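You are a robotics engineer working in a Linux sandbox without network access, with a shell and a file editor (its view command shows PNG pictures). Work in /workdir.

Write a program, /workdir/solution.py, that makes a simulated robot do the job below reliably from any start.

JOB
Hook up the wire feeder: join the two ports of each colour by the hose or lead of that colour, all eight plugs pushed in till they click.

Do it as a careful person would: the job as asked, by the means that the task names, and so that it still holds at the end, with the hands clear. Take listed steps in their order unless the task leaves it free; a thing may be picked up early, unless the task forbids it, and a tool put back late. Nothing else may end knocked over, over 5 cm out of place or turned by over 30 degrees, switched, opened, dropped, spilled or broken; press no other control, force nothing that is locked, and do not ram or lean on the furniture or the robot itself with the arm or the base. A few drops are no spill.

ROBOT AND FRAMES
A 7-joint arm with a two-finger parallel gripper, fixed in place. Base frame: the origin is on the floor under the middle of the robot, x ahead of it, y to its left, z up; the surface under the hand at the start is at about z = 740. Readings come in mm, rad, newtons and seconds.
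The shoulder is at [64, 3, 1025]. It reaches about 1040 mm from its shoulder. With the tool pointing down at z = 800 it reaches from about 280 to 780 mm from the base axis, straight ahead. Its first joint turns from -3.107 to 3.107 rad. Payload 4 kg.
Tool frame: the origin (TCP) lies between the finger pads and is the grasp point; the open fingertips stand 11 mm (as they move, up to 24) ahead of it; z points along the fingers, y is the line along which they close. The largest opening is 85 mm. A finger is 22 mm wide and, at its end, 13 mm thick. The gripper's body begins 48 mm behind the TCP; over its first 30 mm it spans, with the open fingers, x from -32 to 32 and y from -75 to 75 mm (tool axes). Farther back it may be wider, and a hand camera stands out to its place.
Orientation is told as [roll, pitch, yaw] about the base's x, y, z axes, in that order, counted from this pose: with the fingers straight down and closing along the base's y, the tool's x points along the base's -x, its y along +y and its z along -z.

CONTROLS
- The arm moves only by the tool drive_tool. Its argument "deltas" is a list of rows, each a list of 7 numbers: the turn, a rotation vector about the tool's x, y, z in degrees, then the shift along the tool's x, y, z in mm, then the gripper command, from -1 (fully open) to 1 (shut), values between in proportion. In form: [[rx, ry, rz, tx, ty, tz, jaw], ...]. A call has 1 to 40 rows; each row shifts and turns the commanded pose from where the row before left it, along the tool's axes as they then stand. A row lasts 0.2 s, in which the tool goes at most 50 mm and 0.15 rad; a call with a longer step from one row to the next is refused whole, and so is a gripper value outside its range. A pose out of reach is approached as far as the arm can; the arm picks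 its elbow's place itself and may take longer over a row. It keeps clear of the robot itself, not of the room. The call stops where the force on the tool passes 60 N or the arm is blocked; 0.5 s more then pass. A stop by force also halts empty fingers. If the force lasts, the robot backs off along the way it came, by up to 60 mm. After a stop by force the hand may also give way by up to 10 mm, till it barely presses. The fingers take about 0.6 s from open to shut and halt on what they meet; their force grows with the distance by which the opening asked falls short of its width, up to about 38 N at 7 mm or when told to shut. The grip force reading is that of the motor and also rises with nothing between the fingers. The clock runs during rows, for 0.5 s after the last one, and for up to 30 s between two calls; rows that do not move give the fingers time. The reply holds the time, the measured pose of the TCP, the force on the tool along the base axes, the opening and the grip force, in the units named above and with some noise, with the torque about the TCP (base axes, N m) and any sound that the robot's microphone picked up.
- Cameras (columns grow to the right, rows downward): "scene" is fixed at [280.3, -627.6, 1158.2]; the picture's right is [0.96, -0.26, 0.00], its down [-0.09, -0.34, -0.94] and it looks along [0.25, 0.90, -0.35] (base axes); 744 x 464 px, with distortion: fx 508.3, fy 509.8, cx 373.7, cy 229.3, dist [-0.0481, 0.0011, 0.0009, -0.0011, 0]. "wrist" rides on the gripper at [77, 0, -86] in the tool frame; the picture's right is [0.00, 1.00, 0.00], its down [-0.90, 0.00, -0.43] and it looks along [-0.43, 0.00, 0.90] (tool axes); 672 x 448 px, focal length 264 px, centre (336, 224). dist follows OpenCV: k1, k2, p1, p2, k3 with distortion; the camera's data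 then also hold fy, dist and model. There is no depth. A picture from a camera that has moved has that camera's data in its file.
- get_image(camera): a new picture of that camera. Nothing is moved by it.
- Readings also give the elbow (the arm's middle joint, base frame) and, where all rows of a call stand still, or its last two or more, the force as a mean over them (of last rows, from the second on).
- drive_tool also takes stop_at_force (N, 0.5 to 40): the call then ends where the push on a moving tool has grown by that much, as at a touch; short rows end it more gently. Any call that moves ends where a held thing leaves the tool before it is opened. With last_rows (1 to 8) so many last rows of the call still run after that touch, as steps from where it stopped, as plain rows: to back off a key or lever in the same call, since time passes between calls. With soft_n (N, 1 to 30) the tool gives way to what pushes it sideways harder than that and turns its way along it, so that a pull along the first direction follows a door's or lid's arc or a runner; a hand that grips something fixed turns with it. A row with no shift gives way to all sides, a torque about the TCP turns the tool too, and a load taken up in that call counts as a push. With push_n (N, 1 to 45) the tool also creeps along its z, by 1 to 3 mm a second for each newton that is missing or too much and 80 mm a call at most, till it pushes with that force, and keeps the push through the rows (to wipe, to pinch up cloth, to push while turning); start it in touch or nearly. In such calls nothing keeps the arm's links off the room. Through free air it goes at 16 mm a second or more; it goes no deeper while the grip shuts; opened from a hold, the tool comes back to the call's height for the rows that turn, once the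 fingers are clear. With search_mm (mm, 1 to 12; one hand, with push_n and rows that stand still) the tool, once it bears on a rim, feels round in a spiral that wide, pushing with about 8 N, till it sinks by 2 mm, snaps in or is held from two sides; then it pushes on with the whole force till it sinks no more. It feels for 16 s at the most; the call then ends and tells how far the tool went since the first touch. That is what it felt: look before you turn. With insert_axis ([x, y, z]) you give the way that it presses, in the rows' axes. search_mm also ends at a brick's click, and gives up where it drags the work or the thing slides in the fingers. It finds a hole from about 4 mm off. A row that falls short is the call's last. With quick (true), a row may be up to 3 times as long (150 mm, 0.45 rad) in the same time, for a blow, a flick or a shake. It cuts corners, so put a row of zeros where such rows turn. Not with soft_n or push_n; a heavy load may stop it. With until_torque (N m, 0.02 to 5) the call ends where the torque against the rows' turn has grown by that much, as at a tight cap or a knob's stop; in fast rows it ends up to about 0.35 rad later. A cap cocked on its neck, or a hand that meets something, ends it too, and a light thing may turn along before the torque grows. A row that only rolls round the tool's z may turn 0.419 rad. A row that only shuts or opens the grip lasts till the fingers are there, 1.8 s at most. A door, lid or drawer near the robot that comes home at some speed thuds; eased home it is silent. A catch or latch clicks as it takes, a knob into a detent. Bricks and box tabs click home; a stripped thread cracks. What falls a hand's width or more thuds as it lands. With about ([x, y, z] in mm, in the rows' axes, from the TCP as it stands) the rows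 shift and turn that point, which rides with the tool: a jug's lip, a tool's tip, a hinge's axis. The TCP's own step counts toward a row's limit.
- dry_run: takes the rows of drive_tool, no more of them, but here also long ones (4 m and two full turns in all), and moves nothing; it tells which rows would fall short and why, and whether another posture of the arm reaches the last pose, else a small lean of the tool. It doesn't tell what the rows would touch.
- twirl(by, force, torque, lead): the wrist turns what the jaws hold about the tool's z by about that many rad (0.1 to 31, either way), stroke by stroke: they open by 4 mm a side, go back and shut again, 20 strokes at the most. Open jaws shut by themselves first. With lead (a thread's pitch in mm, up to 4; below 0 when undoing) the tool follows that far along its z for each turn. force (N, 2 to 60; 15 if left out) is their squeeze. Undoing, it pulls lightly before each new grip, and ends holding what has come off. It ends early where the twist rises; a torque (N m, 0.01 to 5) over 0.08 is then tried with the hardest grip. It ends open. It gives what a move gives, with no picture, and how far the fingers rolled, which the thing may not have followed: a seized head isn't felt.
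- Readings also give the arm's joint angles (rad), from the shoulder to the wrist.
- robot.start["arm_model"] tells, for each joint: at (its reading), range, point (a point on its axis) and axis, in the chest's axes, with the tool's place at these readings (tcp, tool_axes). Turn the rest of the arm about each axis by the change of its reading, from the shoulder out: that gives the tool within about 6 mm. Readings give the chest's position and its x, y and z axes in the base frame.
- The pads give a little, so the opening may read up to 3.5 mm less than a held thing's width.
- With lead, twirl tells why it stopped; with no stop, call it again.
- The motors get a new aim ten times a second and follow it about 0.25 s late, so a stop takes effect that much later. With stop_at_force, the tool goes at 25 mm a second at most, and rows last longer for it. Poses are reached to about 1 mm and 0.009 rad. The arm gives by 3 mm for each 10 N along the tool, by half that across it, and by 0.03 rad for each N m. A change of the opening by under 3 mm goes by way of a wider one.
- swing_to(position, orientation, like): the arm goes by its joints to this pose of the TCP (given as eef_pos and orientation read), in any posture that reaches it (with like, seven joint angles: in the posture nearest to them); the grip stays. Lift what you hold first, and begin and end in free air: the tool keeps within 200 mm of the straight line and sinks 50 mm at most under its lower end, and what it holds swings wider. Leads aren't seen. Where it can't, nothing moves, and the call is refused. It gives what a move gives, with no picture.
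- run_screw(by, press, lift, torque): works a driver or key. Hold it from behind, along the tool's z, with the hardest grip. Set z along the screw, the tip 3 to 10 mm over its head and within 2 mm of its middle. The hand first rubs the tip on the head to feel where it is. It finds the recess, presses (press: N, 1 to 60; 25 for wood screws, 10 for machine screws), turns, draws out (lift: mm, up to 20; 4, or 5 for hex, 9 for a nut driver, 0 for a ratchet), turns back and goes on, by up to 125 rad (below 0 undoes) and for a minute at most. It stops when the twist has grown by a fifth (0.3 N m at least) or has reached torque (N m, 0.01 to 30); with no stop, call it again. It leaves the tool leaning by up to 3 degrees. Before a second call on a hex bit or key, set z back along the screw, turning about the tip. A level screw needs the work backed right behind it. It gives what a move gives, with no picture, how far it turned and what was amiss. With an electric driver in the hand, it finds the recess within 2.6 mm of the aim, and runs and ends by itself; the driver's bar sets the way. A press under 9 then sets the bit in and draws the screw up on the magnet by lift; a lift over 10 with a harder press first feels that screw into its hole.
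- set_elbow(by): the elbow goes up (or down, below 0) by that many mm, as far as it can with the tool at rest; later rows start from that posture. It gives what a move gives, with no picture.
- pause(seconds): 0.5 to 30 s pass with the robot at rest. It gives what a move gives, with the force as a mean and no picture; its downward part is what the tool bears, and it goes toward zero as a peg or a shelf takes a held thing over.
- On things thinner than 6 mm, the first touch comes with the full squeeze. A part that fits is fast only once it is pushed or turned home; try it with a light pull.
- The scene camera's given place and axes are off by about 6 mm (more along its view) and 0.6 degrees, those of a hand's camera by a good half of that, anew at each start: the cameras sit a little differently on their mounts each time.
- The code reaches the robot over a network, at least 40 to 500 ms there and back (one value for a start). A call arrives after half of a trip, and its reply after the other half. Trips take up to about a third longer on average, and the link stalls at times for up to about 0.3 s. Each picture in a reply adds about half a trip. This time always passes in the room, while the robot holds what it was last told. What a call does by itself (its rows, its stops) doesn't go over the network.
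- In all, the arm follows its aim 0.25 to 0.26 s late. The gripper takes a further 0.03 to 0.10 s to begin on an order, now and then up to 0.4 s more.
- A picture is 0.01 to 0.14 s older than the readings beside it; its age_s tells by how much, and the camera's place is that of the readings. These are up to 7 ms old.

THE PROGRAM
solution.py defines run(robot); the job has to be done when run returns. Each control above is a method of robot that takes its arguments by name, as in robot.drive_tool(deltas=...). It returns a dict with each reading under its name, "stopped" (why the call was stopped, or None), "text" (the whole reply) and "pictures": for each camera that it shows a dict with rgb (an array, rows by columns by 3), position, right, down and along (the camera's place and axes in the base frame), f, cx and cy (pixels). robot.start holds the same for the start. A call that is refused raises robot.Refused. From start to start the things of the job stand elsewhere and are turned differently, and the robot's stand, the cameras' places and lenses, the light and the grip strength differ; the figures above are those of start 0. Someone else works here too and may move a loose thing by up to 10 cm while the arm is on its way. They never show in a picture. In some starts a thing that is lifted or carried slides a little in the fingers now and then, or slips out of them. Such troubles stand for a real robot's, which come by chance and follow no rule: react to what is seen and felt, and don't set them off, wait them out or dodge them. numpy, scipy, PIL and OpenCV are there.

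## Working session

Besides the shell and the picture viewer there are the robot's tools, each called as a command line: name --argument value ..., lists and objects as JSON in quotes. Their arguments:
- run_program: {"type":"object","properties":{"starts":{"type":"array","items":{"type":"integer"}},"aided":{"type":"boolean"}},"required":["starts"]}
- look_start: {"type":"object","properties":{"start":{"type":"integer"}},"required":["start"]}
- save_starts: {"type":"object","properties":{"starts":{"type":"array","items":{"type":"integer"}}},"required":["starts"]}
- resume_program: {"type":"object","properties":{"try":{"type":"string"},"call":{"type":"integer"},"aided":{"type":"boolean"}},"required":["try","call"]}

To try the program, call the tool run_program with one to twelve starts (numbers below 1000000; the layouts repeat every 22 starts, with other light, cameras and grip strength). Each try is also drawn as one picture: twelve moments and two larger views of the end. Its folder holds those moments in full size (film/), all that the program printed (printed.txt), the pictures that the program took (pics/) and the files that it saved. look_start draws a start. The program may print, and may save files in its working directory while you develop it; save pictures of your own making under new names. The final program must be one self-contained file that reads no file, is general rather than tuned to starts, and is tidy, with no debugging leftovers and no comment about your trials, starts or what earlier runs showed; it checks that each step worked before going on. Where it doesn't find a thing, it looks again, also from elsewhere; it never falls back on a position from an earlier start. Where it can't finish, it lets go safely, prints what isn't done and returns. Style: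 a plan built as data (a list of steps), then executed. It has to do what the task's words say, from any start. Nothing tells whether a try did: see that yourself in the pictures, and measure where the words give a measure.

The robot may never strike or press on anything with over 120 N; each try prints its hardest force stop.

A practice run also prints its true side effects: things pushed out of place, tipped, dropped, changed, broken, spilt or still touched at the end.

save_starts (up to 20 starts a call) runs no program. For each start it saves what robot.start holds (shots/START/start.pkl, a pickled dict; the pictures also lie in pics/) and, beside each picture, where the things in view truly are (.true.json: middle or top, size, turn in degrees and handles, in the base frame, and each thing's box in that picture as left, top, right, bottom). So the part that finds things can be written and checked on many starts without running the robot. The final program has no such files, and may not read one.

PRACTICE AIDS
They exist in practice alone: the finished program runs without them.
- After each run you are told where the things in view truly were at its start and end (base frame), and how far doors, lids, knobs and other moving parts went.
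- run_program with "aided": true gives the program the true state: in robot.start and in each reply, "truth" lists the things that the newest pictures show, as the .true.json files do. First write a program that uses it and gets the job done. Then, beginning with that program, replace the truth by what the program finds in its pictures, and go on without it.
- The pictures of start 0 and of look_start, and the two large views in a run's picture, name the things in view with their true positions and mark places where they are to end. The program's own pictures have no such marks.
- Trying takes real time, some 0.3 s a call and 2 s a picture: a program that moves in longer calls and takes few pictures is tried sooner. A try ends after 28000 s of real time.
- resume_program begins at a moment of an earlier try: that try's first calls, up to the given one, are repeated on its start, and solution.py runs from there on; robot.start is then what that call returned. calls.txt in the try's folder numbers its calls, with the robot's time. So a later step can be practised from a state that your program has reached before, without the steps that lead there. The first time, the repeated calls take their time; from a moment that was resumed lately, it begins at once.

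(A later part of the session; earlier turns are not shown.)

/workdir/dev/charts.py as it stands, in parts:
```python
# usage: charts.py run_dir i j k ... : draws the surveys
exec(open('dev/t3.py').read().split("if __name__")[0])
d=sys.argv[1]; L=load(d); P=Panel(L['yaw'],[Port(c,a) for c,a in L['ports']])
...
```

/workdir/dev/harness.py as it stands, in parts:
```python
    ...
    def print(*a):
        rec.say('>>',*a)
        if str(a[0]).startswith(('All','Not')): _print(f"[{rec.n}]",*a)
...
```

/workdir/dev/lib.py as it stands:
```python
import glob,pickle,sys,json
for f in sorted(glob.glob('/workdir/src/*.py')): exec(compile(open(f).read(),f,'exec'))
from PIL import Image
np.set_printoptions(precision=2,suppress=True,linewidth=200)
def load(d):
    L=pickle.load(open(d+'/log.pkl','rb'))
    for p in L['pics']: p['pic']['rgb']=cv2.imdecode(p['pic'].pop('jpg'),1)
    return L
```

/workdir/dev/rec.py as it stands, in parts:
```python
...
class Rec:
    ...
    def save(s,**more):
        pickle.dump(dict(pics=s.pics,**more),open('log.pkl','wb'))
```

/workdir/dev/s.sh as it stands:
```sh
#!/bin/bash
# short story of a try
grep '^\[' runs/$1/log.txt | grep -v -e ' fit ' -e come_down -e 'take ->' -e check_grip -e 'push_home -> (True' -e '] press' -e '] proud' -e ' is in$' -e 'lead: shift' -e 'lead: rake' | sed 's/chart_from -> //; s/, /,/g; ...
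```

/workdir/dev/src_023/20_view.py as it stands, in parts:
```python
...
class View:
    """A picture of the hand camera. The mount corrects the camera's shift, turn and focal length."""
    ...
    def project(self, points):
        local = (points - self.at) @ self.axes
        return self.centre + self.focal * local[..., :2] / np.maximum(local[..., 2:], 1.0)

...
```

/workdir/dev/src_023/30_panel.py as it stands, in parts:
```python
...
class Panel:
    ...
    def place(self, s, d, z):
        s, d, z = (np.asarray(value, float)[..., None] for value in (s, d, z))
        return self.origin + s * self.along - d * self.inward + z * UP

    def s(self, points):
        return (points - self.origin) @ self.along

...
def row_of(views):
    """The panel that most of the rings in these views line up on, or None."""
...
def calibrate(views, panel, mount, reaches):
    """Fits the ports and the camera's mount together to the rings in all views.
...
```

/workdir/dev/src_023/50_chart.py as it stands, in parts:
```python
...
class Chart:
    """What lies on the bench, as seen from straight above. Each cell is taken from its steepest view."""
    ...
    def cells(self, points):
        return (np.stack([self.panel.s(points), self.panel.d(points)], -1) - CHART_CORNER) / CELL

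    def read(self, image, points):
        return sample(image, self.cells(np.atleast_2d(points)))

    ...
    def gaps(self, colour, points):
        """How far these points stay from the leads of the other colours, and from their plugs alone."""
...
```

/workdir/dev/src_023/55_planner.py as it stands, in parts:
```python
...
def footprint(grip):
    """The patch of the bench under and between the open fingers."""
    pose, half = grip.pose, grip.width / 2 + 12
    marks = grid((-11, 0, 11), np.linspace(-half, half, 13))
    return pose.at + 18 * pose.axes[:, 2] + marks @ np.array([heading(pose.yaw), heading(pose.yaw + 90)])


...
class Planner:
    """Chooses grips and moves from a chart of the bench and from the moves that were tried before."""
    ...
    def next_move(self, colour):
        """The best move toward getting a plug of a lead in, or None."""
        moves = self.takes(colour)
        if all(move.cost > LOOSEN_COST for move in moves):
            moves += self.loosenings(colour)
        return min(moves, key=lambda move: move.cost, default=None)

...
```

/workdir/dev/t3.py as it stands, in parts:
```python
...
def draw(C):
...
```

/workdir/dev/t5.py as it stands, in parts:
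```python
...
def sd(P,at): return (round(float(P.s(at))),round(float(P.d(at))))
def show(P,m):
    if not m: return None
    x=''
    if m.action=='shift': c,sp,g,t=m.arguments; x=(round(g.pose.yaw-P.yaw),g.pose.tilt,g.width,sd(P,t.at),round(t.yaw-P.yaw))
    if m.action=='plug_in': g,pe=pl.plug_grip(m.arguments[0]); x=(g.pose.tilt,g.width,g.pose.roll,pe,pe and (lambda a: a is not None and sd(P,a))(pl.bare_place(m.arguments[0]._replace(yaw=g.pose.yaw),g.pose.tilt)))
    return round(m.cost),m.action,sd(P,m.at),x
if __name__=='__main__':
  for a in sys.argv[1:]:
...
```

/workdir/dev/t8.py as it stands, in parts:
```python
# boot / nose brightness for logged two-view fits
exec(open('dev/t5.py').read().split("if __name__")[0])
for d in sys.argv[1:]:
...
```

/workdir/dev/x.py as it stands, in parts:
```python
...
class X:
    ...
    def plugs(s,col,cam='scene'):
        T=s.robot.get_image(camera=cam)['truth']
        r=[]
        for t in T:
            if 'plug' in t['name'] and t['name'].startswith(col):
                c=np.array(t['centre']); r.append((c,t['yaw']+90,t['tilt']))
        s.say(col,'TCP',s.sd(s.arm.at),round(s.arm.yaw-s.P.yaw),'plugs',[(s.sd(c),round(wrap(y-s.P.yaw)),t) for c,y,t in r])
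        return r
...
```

```bash
cd /workdir && dev/s.sh 024_start77 70 | grep -v -e measure -e 'hold ->' | tail -32; grep thud runs/024_start77/log.txt | cut -c1-170; dev/s.sh 021_start3 12;  grep -h 'picture' runs/024_start77/log.txt | awk '{printf "%s:%s ",$1,$3}' | tail -c 500
```

```text
[28 55s] r[(107,47,-102),(411,-35,72)] g[(-350,21,-78),(-43,70,96)] b[(325,155,72),(-36,256,-108)] y[(-303,152,-84),(66,187,96)]
[28 55s] plug_in ('red',(107,47,748),'->',(88,0,779))
[55 106s] r[(307,141,78)] g[(-350,21,-78),(-42,71,96)] b[(325,156,72),(-36,257,-108)] y[(-303,151,-84),(65,187,96)]
[55 106s] shift ('red',(258,146,765),79,20.0,'->',(269,114,765),60)
[77 143s] r[(310,107,72)] g[(-350,21,-78),(-43,70,96)] b[(324,157,72),(-36,257,-108)] y[(66,187,96),(-304,151,-84)]
[77 143s] plug_in ('red',(310,107,748),'->',(166,0,779))
[90 168s] >> DROP (225,98,835) 0.0
[90 168s] >> connect: the lead has slipped out of the fingers
[99 178s] r[(323,136,90)] g[(-350,22,-78),(-43,70,96)] b[(326,157,72),(-35,256,-108)] y[(66,187,96),(-304,152,-84)]
[99 178s] shift ('red',(281,137,765),85,22.0,'->',(292,95,765),75)
[118 213s] r[(311,95,72)] g[(-350,21,-78),(-41,70,96)] b[(327,157,72),(-36,256,-108)] y[(-303,152,-84),(67,187,96)]
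[118 213s] plug_in ('red',(311,95,748),'->',(166,0,779))
[144 266s] g[(-350,21,-78),(-43,70,96)] b[(327,160,78),(-37,256,-108)] y[(66,188,96),(-304,151,-84)]
[144 266s] plug_in ('green',(-43,70,748),'->',(-86,0,779))
[170 314s] g[(-266,237,-114)] b[(327,160,78),(-37,256,-108)] y[(86,176,72),(-272,261,-102)]
[170 314s] shift ('green',(-224,218,765),-114,22.0,'->',(-267,165,765),-90)
[190 352s] g[(-302,177,-96)] b[(326,157,72),(-35,257,-108)] y[(86,175,72),(-272,261,-102)]
[190 352s] plug_in ('green',(-302,177,748),'->',(-159,0,779))
[215 404s] b[(326,156,72),(-36,255,-108)] y[(86,176,72),(-272,262,-102)]
[215 404s] plug_in ('yellow',(86,176,748),'->',(-28,0,779))
[243 461s] b[(326,158,72),(-35,245,-102)] y[]
[243 461s] shift ('yellow',(-45,224,765),-2,22.0,'->',(-113,198,765),57)
[254 490s] >> connect: the hand or the lead has snagged
[266 506s] b[(327,157,72)] y[]
[266 506s] shift ('yellow',(-51,267,764),11,22.0,'->',(-197,145,764),90)
[286 550s] b[] y[(-279,183,-90)]
[286 550s] plug_in ('yellow',(-279,183,748),'->',(-239,0,779))
[299 577s] >> DROP (-236,78,835) 0.0
[299 577s] >> connect: the lead has slipped out of the fingers
[308 586s] b[] y[(-280,89,-60)]
[308 586s] plug_in ('yellow',(-280,89,748),'->',(-239,0,779))
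[335 634s] b[]
   272 516.0 drive 1  p[384.7, 145.4, 772.5] o[0.0, -5.1, 11.5] F[-0.5, -0.8, 0.1] w4.8 q6=-0.56 q7=-1.368 heard: thud, thud | 
[28 60s] r[(280,62,90),(-33,34,-84)] g[(-76,80,102),(-381,14,-78)] b[(13,199,-102),(380,115,78)] y[(-95,142,84)]
[28 60s] plug_in ('green',(-76,80,749),'->',(-86,0,780))
[32 68s] measure -> ((-74,80,749),0,'tilt',12.0,'w',28.0,'perch',False)
[38 78s] hold -> (array([ 1.2,-0. ,16.9]),-12)
[58 116s] r[(279,61,90),(-32,34,-84)] g[(-304,174,-96)] b[(13,200,-102),(379,117,78)] y[(-93,143,84)]
[58 116s] plug_in ('green',(-304,174,749),'->',(-159,0,780))
[62 123s] measure -> ((-307,174,749),0,'tilt',12.0,'w',28.0,'perch',True)
[68 132s] hold -> (array([ 0.8, 0. ,22.8]),-12)
[73 140s] hold -> (array([-0.4,-0. ,17.5]),-12)
[91 179s] r[(279,62,90),(-33,34,-84)] b[(14,200,-102),(379,117,78)] y[]
[91 179s] plug_in ('red',(279,62,749),'->',(166,0,780))
[95 187s] measure -> ((281,62,749),0,'tilt',12.0,'w',58.0,'perch',False)
22 77:23 79:24 81:25 93:26 95:27 97:28 99:29 101:30 112:31 114:32 116:33 118:34 120:35 122:36 129:37 138:38 140:39 142:40 144:41 146:42 148:43 155:44 164:45 166:46 168:47 170:48 172:49 184:50 186:51 188:52 190:53 192:54 194:55 201:56 209:57 211:58 213:59 215:60 217:61 219:62 229:63 237:64 239:65 241:66 243:67 245:68 260:69 262:70 264:71 266:72 268:73 280:74 282:75 284:76 286:77 288:78 290:79 302:80 304:81 306:82 308:83 310:84 312:85 319:86 329:87 331:88 333:89 335:90 337:91 339:92 341:93 343:94 
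```

```bash
cd /workdir && cat > dev/pics2.py <<'EOF'
# usage: pics2.py run_dir i j k ... (from pics/ folder) -> v/m.png
import sys,glob,cv2,numpy as np
from PIL import Image
fs=sorted(glob.glob(sys.argv[1]+'/pics/*_wrist.png'))[1:]
ims=[]
for n in map(int,sys.argv[2:]):
    im=np.array(Image.open(fs[n]).convert('RGB'))[:330].copy(); cv2.putText(im,str(n),(5,15),0,.5,(255,0,255)); ims.append(im)
while len(ims)%2: ims.append(0*ims[0])
Image.fromarray(np.vstack([np.hstack(ims[i:i+2]) for i in range(0,len(ims),2)])).save('v/m.png')
EOF
python3 dev/pics2.py runs/024_start77 60 66 71 73; awk '/^\[243 .*shift/{f=1} f{print} /^\[266 /{exit}' runs/024_start77/log.txt | cut -c1-150
```

```text
[243 461s] shift ('yellow', (-45, 224, 765.3), -2, 22.0, '->', (-113, 198, 765.3), 57)
   244 465.8 drive 10  p[428.0, 153.9, 820.8] o[0.3, -12.0, -2.3] F[-0.6, -0.1, 0.1] w22.4 q6=-0.635 q7=-1.553 
   245 picture 68 wrist
   246 467.4 drive 2  p[427.9, 157.7, 796.3] o[0.2, -12.0, -2.2] F[0.3, -0.5, 0.1] w22.4 q6=-0.599 q7=-1.667 
   247 468.3 drive 2  p[428.0, 158.3, 796.9] o[-0.2, -12.1, -2.5] F[0.1, 0.3, 0.0] w22.4 q6=-0.609 q7=-1.672 
   248 469.3 drive 2  p[427.9, 158.4, 796.8] o[-0.2, -12.0, -2.5] F[-0.2, -1.2, 0.1] w22.4 q6=-0.609 q7=-1.672 
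   249 470.3 drive 2  p[427.8, 158.4, 797.9] o[-0.2, -12.1, -2.5] F[0.0, 0.3, -0.3] w22.4 q6=-0.611 q7=-1.667 
   250 472.1 drive 6 stop_at_force=4 p[427.5, 157.5, 774.5] o[0.2, -11.7, -2.5] F[-0.3, 0.2, -0.1] w22.4 q6=-0.56 q7=-1.759 
   251 474.2 drive 12 stop_at_force=2.5 p[427.9, 157.6, 765.7] o[0.1, -11.7, -2.5] F[-1.3, 0.1, 1.1] w22.4 q6=-0.546 q7=-1.799 stopped in row 8: the f
[251 474s] come_down -> 0.4
   252 475.2 drive 1  p[427.9, 157.6, 765.8] o[0.1, -11.7, -2.5] F[0.0, -0.1, 0.1] w4.4 q6=-0.546 q7=-1.798 
   253 482.3 drive 40 stop_at_force=8.0 p[453.6, 119.1, 860.6] o[-0.1, -12.4, 29.8] F[4.3, 1.6, -2.7] w4.4 q6=-0.733 q7=-0.698 stopped in row 33: the 
   254 490.1 drive 36 stop_at_force=8.0 p[426.9, 157.0, 765.9] o[0.2, -11.7, -2.5] F[1.3, 0.1, 1.5] w4.4 q6=-0.525 q7=-1.796 
[254 490s] >> connect: the hand or the lead has snagged
   255 491.1 drive 3 stop_at_force=3 p[426.7, 156.8, 765.9] o[0.2, -11.6, -2.5] F[1.2, 1.4, 0.7] w4.4 q6=-0.527 q7=-1.789 stopped in row 2: the force 
   256 492.2 drive 1  p[426.7, 156.8, 765.8] o[0.2, -11.6, -2.6] F[0.5, 0.3, -0.3] w28.4 q6=-0.527 q7=-1.789 
   257 496.0 drive 16 stop_at_force=8.0 p[427.2, 157.0, 839.0] o[0.2, -11.6, -2.5] F[0.1, -0.8, 0.2] w28.4 q6=-0.67 q7=-1.461 
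   258 497.2 drive 3  p[427.6, 156.8, 874.8] o[0.2, -11.6, -2.6] F[0.3, -0.7, 0.6] w28.4 q6=-0.75 q7=-1.333 
   259 499.8 drive 10  p[514.3, -141.2, 965.4] o[0.0, 7.7, -0.2] F[-0.7, 0.2, -0.6] w85.4 q6=-1.52 q7=-0.244 
   260 picture 69 wrist
   261 501.7 drive 6  p[515.8, 48.6, 962.8] o[-0.1, 8.1, 0.0] F[0.2, 0.1, 0.1] w85.4 q6=-1.468 q7=-0.611 
   262 picture 70 wrist
   263 503.7 drive 6  p[515.7, 238.5, 962.9] o[-0.1, 8.1, 0.0] F[-0.2, 0.0, 0.0] w85.4 q6=-1.522 q7=-0.895 
   264 picture 71 wrist
   265 506.0 drive 7  p[513.9, 428.8, 963.8] o[-0.1, 8.1, 0.0] F[0.1, 1.5, 0.2] w85.4 q6=-1.749 q7=-0.977 
   266 picture 72 wrist
[266 506s] chart_from -> b[(327, 157, 72)] y[]
```

View /workdir/v/m.png

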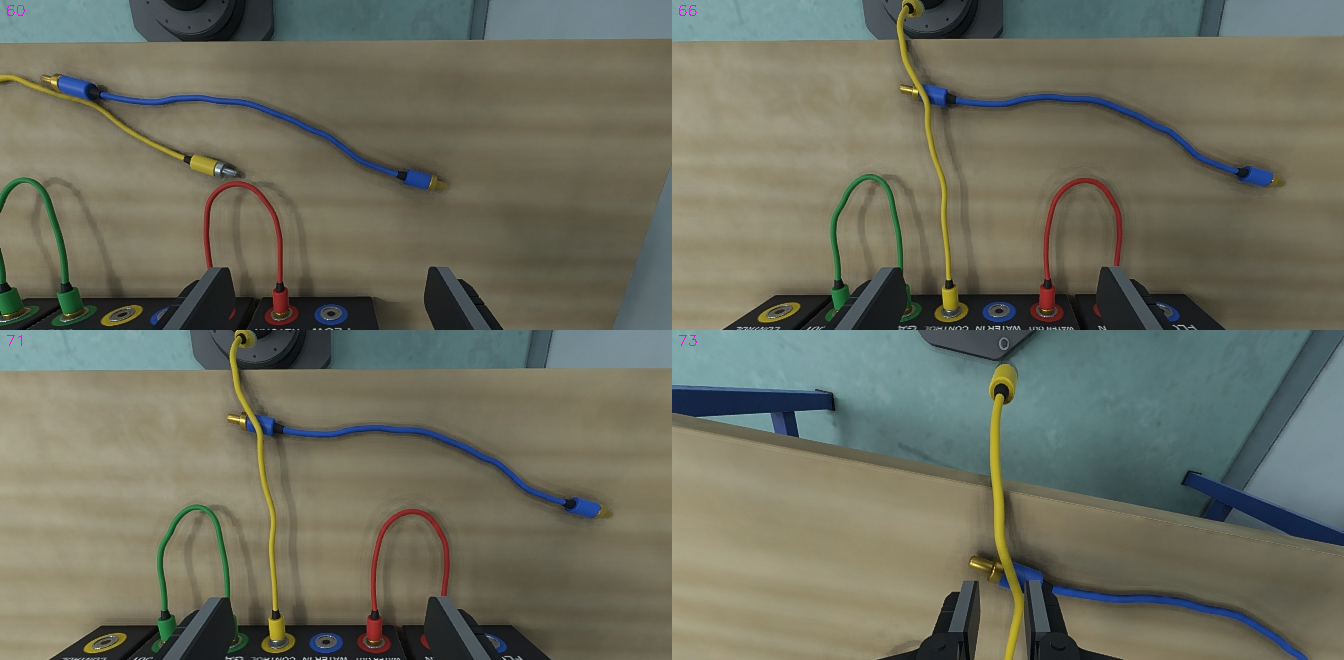

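```bash
cd /workdir && cat runs/024_start77/pics/005_wrist.json | head -c 600; echo; awk '/^\[266 .*shift/{f=1} f{print} /^ +273 /{exit}' runs/024_start77/log.txt | cut -c1-170
cat > dev/mkpkl.py <<'EOF'
# rebuilds log.pkl of a try that was cut off
exec(open('dev/lib.py').read())
import re
d=sys.argv[1]; fs=sorted(glob.glob(d+'/pics/*_wrist.png'))[1:]; pics=[]; w=85; charts=[]; taken=set(); pend=None; k=0; ev=[]
for l in open(d+'/log.txt'):
    m=re.search(r' w([\d.]+) q6',l)
    if m: w=float(m[1])
    m=re.match(r' +(\d+) picture (\d+)',l)
    if m:
        f=fs[int(m[2])]; p=json.load(open(f[:-3]+'json')); p['rgb']=np.array(Image.open(f).convert('RGB'))
        pics.append(dict(n=int(m[1]),pic=p,reading=dict(opening=w)))
    m=re.search(r"plug_in .*'->', \((-?\d+)",l)
    if m: pend=int(m[1])
    if 'push_home -> (True' in l: taken.add(pend)
    if 'chart_from' in l: ev.append((len(pics),set(taken)))
V=[View(p['pic'],np.zeros(7),85) for p in pics[:ev[0][0]-4]]; P=row_of(V); mount=np.zeros(7)
for r in ((9.,5.),(7.,4.,2.5)): P,mount,mis=calibrate(V,row_of(V),mount,r)
charts=[(n,[any(abs(P.s(p.at)-s)<10 for s in t) for p in P.ports],4) for n,t in ev]
for p in pics: p['pic']['jpg']=cv2.imencode('.png',p['pic'].pop('rgb'))[1]
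pickle.dump(dict(pics=pics,mount=mount,yaw=P.yaw,ports=[(p.colour,p.at) for p in P.ports],fits=[],charts=charts),open(d+'/log.pkl','wb')); print(mis,[(i,pics[c[0]-1]['n']) for i,c in enumerate(charts)])
EOF
python3 dev/mkpkl.py runs/024_start77; python3 dev/mkpkl.py runs/024_start71
```

```text
{"position": [319.7, 161.2, 1064.2], "right": [-0.3371, 0.9414, 0.0052], "down": [0.6623, 0.2331, 0.7121], "along": [0.6692, 0.2435, -0.702], "f": 263.9, "cx": 336.0, "cy": 224.0, "age_s": 0.074}
[266 506s] shift ('yellow', (-51, 267, 764.4), 11, 22.0, '->', (-197, 145, 764.4), 90)
   267 510.5 drive 10  p[385.4, 147.7, 817.8] o[0.1, -5.2, 11.4] F[0.3, 0.0, -0.6] w21.5 q6=-0.668 q7=-1.194 
   268 picture 73 wrist
   269 512.1 drive 2  p[384.4, 145.5, 795.9] o[0.1, -5.1, 11.4] F[-0.3, 0.5, 0.0] w21.5 q6=-0.62 q7=-1.278 
   270 513.9 drive 6 stop_at_force=4 p[384.4, 145.8, 773.4] o[0.0, -5.1, 11.4] F[-0.5, 0.9, 0.3] w21.5 q6=-0.562 q7=-1.367 
   271 515.0 drive 11 stop_at_force=2.5 p[385.0, 145.3, 772.5] o[0.0, -5.2, 11.4] F[-0.4, -0.8, 0.2] w21.5 q6=-0.56 q7=-1.368 stopped in row 3: the force on the tool chan
[271 515s] come_down -> 8.1
   272 516.0 drive 1  p[384.7, 145.4, 772.5] o[0.0, -5.1, 11.5] F[-0.5, -0.8, 0.1] w4.8 q6=-0.56 q7=-1.368 heard: thud, thud | 
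   273 524.8 drive 40 stop_at_force=8.0 p[458.4, 71.5, 862.9] o[0.0, -5.1, 52.8] F[-0.1, -0.5, -1.0] w4.8 q6=-0.997 q7=-0.106 
0.13687943247802317 [(0, 28), (1, 55), (2, 77), (3, 99), (4, 118), (5, 144), (6, 170), (7, 190), (8, 215), (9, 243), (10, 266), (11, 286), (12, 308), (13, 335)]
0.14542553540943048 [(0, 28), (1, 57), (2, 94), (3, 116), (4, 144), (5, 169), (6, 203), (7, 211), (8, 219), (9, 227), (10, 235), (11, 243), (12, 251), (13, 259), (14, 267)]
```

```bash
cd /workdir && cat > /tmp/q.py <<'EOF'
exec(open('dev/t5.py').read().split("if __name__")[0])
L,get=charts('runs/024_start77'); P,V=get(10); C=Chart(P,V); pl=Planner(arm,C,[('shift',P.place(-45,224,743))])
m=pl.next_move('yellow'); print(show(P,m)); c,spot,g,t=m.arguments
print('gaps',C.gaps('yellow',footprint(g)), [sd(P,p) for p in footprint(g)[[0,12,26,38]]])
p=L['pics'][73]; v=View(p['pic'],L['mount'],21.5); C2=Chart(P,[v]); print('near gaps',C2.gaps('yellow',footprint(g)), [(sd(P,p.at)) for p in C2.plugs['blue']])
im=v.rgb.copy()
for z in (0,):
    for q in v.project(footprint(g)): cv2.circle(im,tuple(map(int,q)),1,(255,0,255),-1)
exec(open('dev/t3.py').read().split("if __name__")[0].replace("exec(open('dev/lib.py').read())",""))
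a=draw(C); b=draw(C2)
for x,CC in ((a,C),(b,C2)):
    for q in CC.cells(footprint(g)): x[x.shape[0]-1-int(q[1]),int(q[0])]=(255,255,255)
Image.fromarray(np.hstack([cv2.resize(im[100:330,200:480],(560,460)),*(cv2.resize(np.ascontiguousarray(x[40:155,380:520]),(560,460),interpolation=0) for x in (a,b))])).save('v/m.png')
EOF
python3 /tmp/q.py
```

```text
(452, 'shift', (-51, 266), (11, 5.0, 22.0, (-185, 165), 90))
gaps [2.765684517419743, 339.61268541654795] [(-75, 272), (-30, 281), (-71, 251), (-26, 260)]
near gaps [0.39706506973303135, 98304.0] []
```

View /workdir/v/m.png

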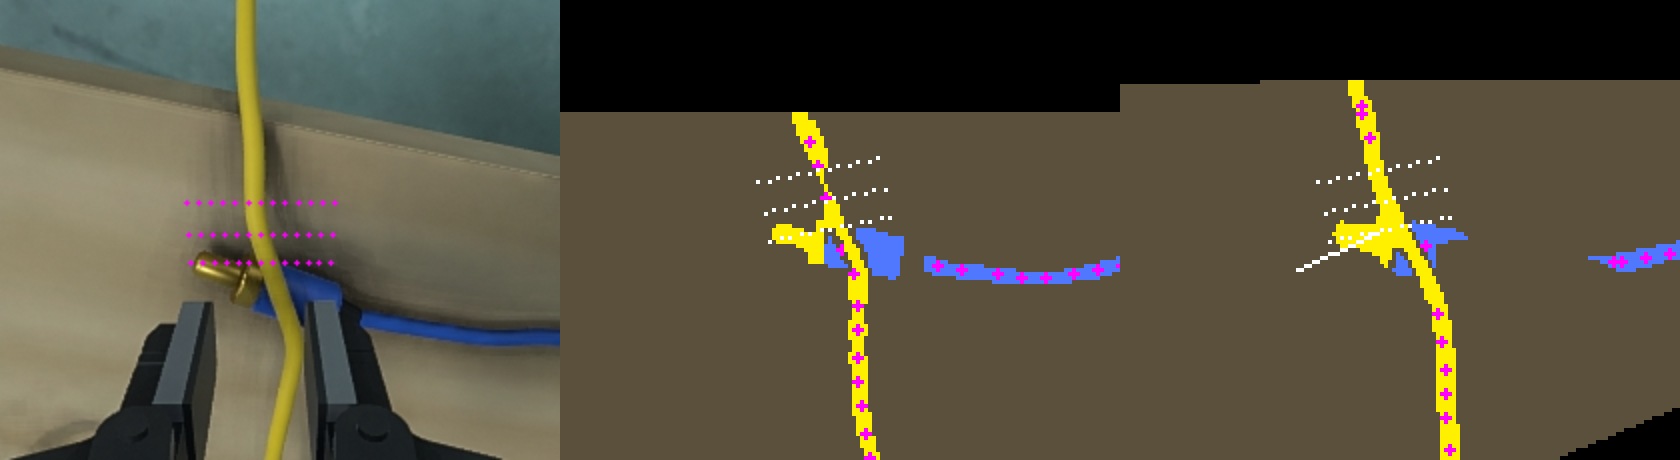

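```bash
cd /workdir && wc -l src/*.py dev/harness.py dev/rec.py && cat build.sh && cat src/00_head.py src/10_arm.py
```

```text
   67 src/00_head.py
  193 src/10_arm.py
   74 src/20_view.py
  142 src/30_panel.py
  101 src/40_plug.py
  157 src/50_chart.py
  258 src/55_planner.py
  428 src/60_job.py
   50 src/70_plan.py
   66 dev/harness.py
   23 dev/rec.py
 1559 total
#!/bin/bash
cd /workdir
if [ "$1" = final ]; then cat src/*.py > solution.py; else cat src/*.py dev/rec.py dev/harness.py $1 > solution.py; fi
python3 -c "import ast;ast.parse(open('solution.py').read())"; date
"""Hook up the wire feeder: join the two ports of each colour by the lead of that colour.

Lengths are in mm, angles in degrees and forces in N. Places are in the robot's base frame,
or in the panel's: s along the row of ports, d out from its face, z up from the floor.
"""
import functools
import itertools
from collections import namedtuple

import cv2
import numpy as np
from scipy import ndimage
from scipy.optimize import least_squares
from scipy.spatial import KDTree
from scipy.spatial.transform import Rotation

COLOURS = ("red", "green", "blue", "yellow")
UP = np.array([0.0, 0.0, 1.0])

# The equipment. A plug's place is the middle of its coloured barrel.
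BENCH_Z = 740.0
PORT_HEIGHT = 40.0
BLOCK_HEIGHT = 86.0
RING_RADIUS = 20.0
BARREL_RADIUS = 9.0
BARREL_HALF = 13.0
BOOT_END = 24.0
NOSE_END = 34.0
HOSE_RADIUS = 3.5
SEATED_D = 21.0
LEAD_LENGTH = {"red": 320.0, "green": 320.0, "blue": 380.0, "yellow": 380.0}


class Trouble(Exception):
    """A step did not work out. It may be tried again after a new look."""


def unit(vector):
    return np.asarray(vector, float) / np.linalg.norm(vector)


def distance(a, b):
    return np.linalg.norm(a - b, axis=-1)


def wrap(angle):
    return (angle + 180.0) % 360.0 - 180.0


def heading(yaw):
    """The level unit vector of a yaw."""
    return np.array([np.cos(np.radians(yaw)), np.sin(np.radians(yaw)), 0.0])


def yaw_of(vector):
    return float(np.degrees(np.arctan2(vector[1], vector[0])))


def at_height(point, z):
    return np.array([point[0], point[1], z])


def grid(*axes):
    """All points that have their coordinates from these lists."""
    return np.array(list(itertools.product(*axes)), float)


# ---------------------------------------------------------------------------------- the arm

TOOL_DOWN = np.diag([-1.0, 1.0, -1.0])
WIDE_OPEN = 85.0
UPPER_ARM = 421.0
FOREARM = 314.0
WRIST_LENGTH = 309.0
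WRIST_REACH = 720.0
INNER_REACH = 300.0
LEAST_BEND = 7.0
WINDING = (-142.0, 195.0)


class Pose(namedtuple("Pose", "at yaw tilt roll", defaults=(0.0,))):
    """A pose of the TCP. The camera trails behind the yaw; a tilt swings the fingers forward, a roll to the left.

    The yaw is not wrapped: it also tells how far the wrist is wound.
    """

    @property
    def axes(self):
        return Rotation.from_euler("yxz", [-self.tilt, self.roll, self.yaw], degrees=True).as_matrix() @ TOOL_DOWN

    def shifted(self, by):
        return self._replace(at=self.at + by)

    def towards(self, other, share):
        return Pose(*(a + (b - a) * share for a, b in zip(self, other)))


def fingertip(width):
    """How far the fingertips stand ahead of the TCP. They swing forward as they close."""
    return float(np.sqrt(57.5 ** 2 - (width / 2 - 5.5) ** 2)) - 33.0


def lowest_corner(axes, width):
    """How far the fingers reach below the TCP."""
    return float(np.abs(axes[2]) @ [11, width / 2 + 13, fingertip(width)])


@functools.cache
def hand_points(width):
    """Points on the outside of the hand, in the tool's axes, with the fingers that far open."""
    behind = np.arange(2.0, 175.0, 6.0)
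    pad = width / 2
    depth = np.interp(behind, [0, 34, 40, 70, 72, 104, 108], [11, 11, 19, 19, 32, 32, 55])
    breadth = np.interp(behind, [0, 34, 48, 58, 92, 108], [pad + 13, pad + 19, pad + 34, pad + 34, 68, 72])
    rims = [[(min(x, 15), y, z), (0, y, z), (x, min(y, pad + 20), z), (x, 0, z)]
            for x, y, z in zip(depth, breadth, fingertip(width) - behind)]
    quarter = np.vstack(rims)
    half = np.vstack([quarter, quarter * [-1, 1, 1], grid((60, 85, 110), (0, 25), (-75, -100, -125))])
    return np.vstack([half, half * [1, -1, 1]])


class Arm:
    """Turns poses into rows for drive_tool and keeps the newest readings."""

    def __init__(self, robot):
        self.robot = robot
        self.width = WIDE_OPEN
        self.yaw = 0.0
        self.shoulder = np.add(robot.start["chest position"], robot.start["arm_model"]["point"][0]) * [1, 1, 0]
        self.shoulder[2] = robot.start["chest position"][2]
        self.note(robot.start)

    def note(self, reply, aim=None):
        """Takes in a reply; aim is the pose that the call was to end at."""
        self.reply = reply
        self.at = np.array(reply["eef_pos"], float)
        turn = Rotation.from_euler("xyz", reply["orientation"])
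        self.axes = turn.as_matrix() @ TOOL_DOWN
        pitch, self.roll, yaw = turn.as_euler("yxz", degrees=True)
        near = self.yaw if aim is None else aim.yaw
        self.yaw, self.tilt = near + wrap(yaw - near), -pitch
        self.aim_at, self.aim_axes = self.at, self.axes
        if aim is not None and not reply["stopped"] and np.linalg.norm(aim.at - self.at) < 10:
            # The commanded pose cannot be read: it lies between the one asked and the one reached.
            half = Rotation.from_matrix(aim.axes @ self.axes.T).as_rotvec() / 2
            self.aim_at = (aim.at + self.at) / 2
            self.aim_axes = Rotation.from_rotvec(half).as_matrix() @ self.axes
        return reply

    @property
    def pose(self):
        return Pose(self.at, self.yaw, self.tilt, self.roll)

    @property
    def opening(self):
        return self.reply["opening"]

    @property
    def force(self):
        return np.array(self.reply.get("mean force", self.reply["force"]), float)

    @property
    def clicked(self):
        return any(sound in str(self.reply.get("heard")) for sound in ("snap", "click"))

    @property
    def holds(self):
        return self.width == 0.0 and self.opening > 2.5

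    @property
    def jaw(self):
        return 1.0 - 2.0 * self.width / WIDE_OPEN

    def reaches(self, pose):
        """Tells whether the wrist gets there, can be wound that far, and stays bent so that it does not flip."""
        fingers = pose.axes[:, 2]
        wrist = pose.at - WRIST_LENGTH * fingers - self.shoulder
        span = np.linalg.norm(wrist)
        if span > WRIST_REACH or np.hypot(*pose.at[:2]) < INNER_REACH:
            return False
        forearm = np.arccos(min(1.0, (span ** 2 + FOREARM ** 2 - UPPER_ARM ** 2) / (2 * span * FOREARM)))
        return (np.degrees(np.arccos(fingers @ wrist / span) - forearm) > LEAST_BEND
                and WINDING[0] < pose.yaw - yaw_of(pose.at - self.shoulder) < WINDING[1])

    @property
    def turned_over(self):
        return self.reply["joint angles"][5] < 0

    def wound(self, at, yaw):
        """A yaw as the wrist has to be wound for it at a place."""
        middle = yaw_of(at - self.shoulder) + np.mean(WINDING)
        return middle + wrap(yaw - middle)

    def still(self, count=1):
        return [[0.0] * 6 + [self.jaw]] * count

    def rows(self, poses):
        at, axes, rows = self.aim_at, self.aim_axes, []
        for pose in poses:
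            turn = Rotation.from_matrix(axes.T @ pose.axes).as_rotvec(degrees=True)
            rows.append([float(value) for value in (*turn, *(axes.T @ (pose.at - at)), self.jaw)])
            at, axes = pose.at, pose.axes
        return rows

    def between(self, way, step, turn):
        """The poses of a way, one for each row."""
        poses, last = [], self.pose
        for pose in way:
            turned = np.linalg.norm(np.subtract(pose[1:], last[1:]))
            count = int(max(np.linalg.norm(pose.at - last.at) / step, turned / turn)) + 1
            poses += [last.towards(pose, (index + 1) / count) for index in range(count)]
            last = pose
        return poses

    def move(self, *way, step=38.0, turn=6.5, guard=None):
        """Goes along the poses. With guard it stops at that much force. Tells whether it arrived."""
        poses = self.between(way, step, turn)
        options = {"stop_at_force": guard} if guard else {}
        while poses:
            count = max(1, sum(abs(pose.yaw - self.yaw) < 170 for pose in poses[:39]))
            part, poses = poses[:count], poses[count:]
            self.note(self.robot.drive_tool(deltas=self.rows(part) + self.still(), **options), part[-1])
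            if self.reply["stopped"] or np.linalg.norm(self.at - part[-1].at) > 15:
                return False
        return True

    def go(self, *way, **options):
        """A move that has to arrive."""
        if not self.move(*way, **options):
            raise Trouble("the arm was stopped on its way" if self.reply["stopped"] else "the arm fell short")

    def settle(self, pose):
        """Takes up what is left of the way to a pose."""
        for _ in range(3):
            if distance(self.at, pose.at) > 0.7:
                self.go(pose)

    def grip(self, width):
        self.width = width
        self.note(self.robot.drive_tool(deltas=self.still()))

    def slide(self, pose, width):
        """Opens that far, goes to a pose and shuts again, in one call: what was held has no time to drift."""
        self.width = width
        rows = self.still() + self.rows(self.between([pose], 4.0, 5.0)) + self.still()
        self.width = 0.0
        self.note(self.robot.drive_tool(deltas=rows + self.still()), pose)

    def swing(self, pose, like):
        orientation = Rotation.from_matrix(pose.axes @ TOOL_DOWN).as_euler("xyz")
        self.yaw = pose.yaw
        self.note(self.robot.swing_to(position=pose.at.tolist(), orientation=orientation.tolist(), like=like))


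# The hand camera has to trail the fingers, and there the wrist's last joint is at its stop
# unless the wrist is turned over. That is done from a pose with the wrist nearly straight.
STRAIGHT_WRIST = (Pose(np.array([560.0, 100.0, 1170.0]), 10.0, 57.0), [0.8, -0.15, 0.55, 2.0, 0.55, 0.28, 2.55])
HOME = (Pose(np.array([480.0, 200.0, 1050.0]), 10.0, 10.0), [-0.23, 0.45, -1.07, 1.53, -2.6, -1.27, -0.73])
```

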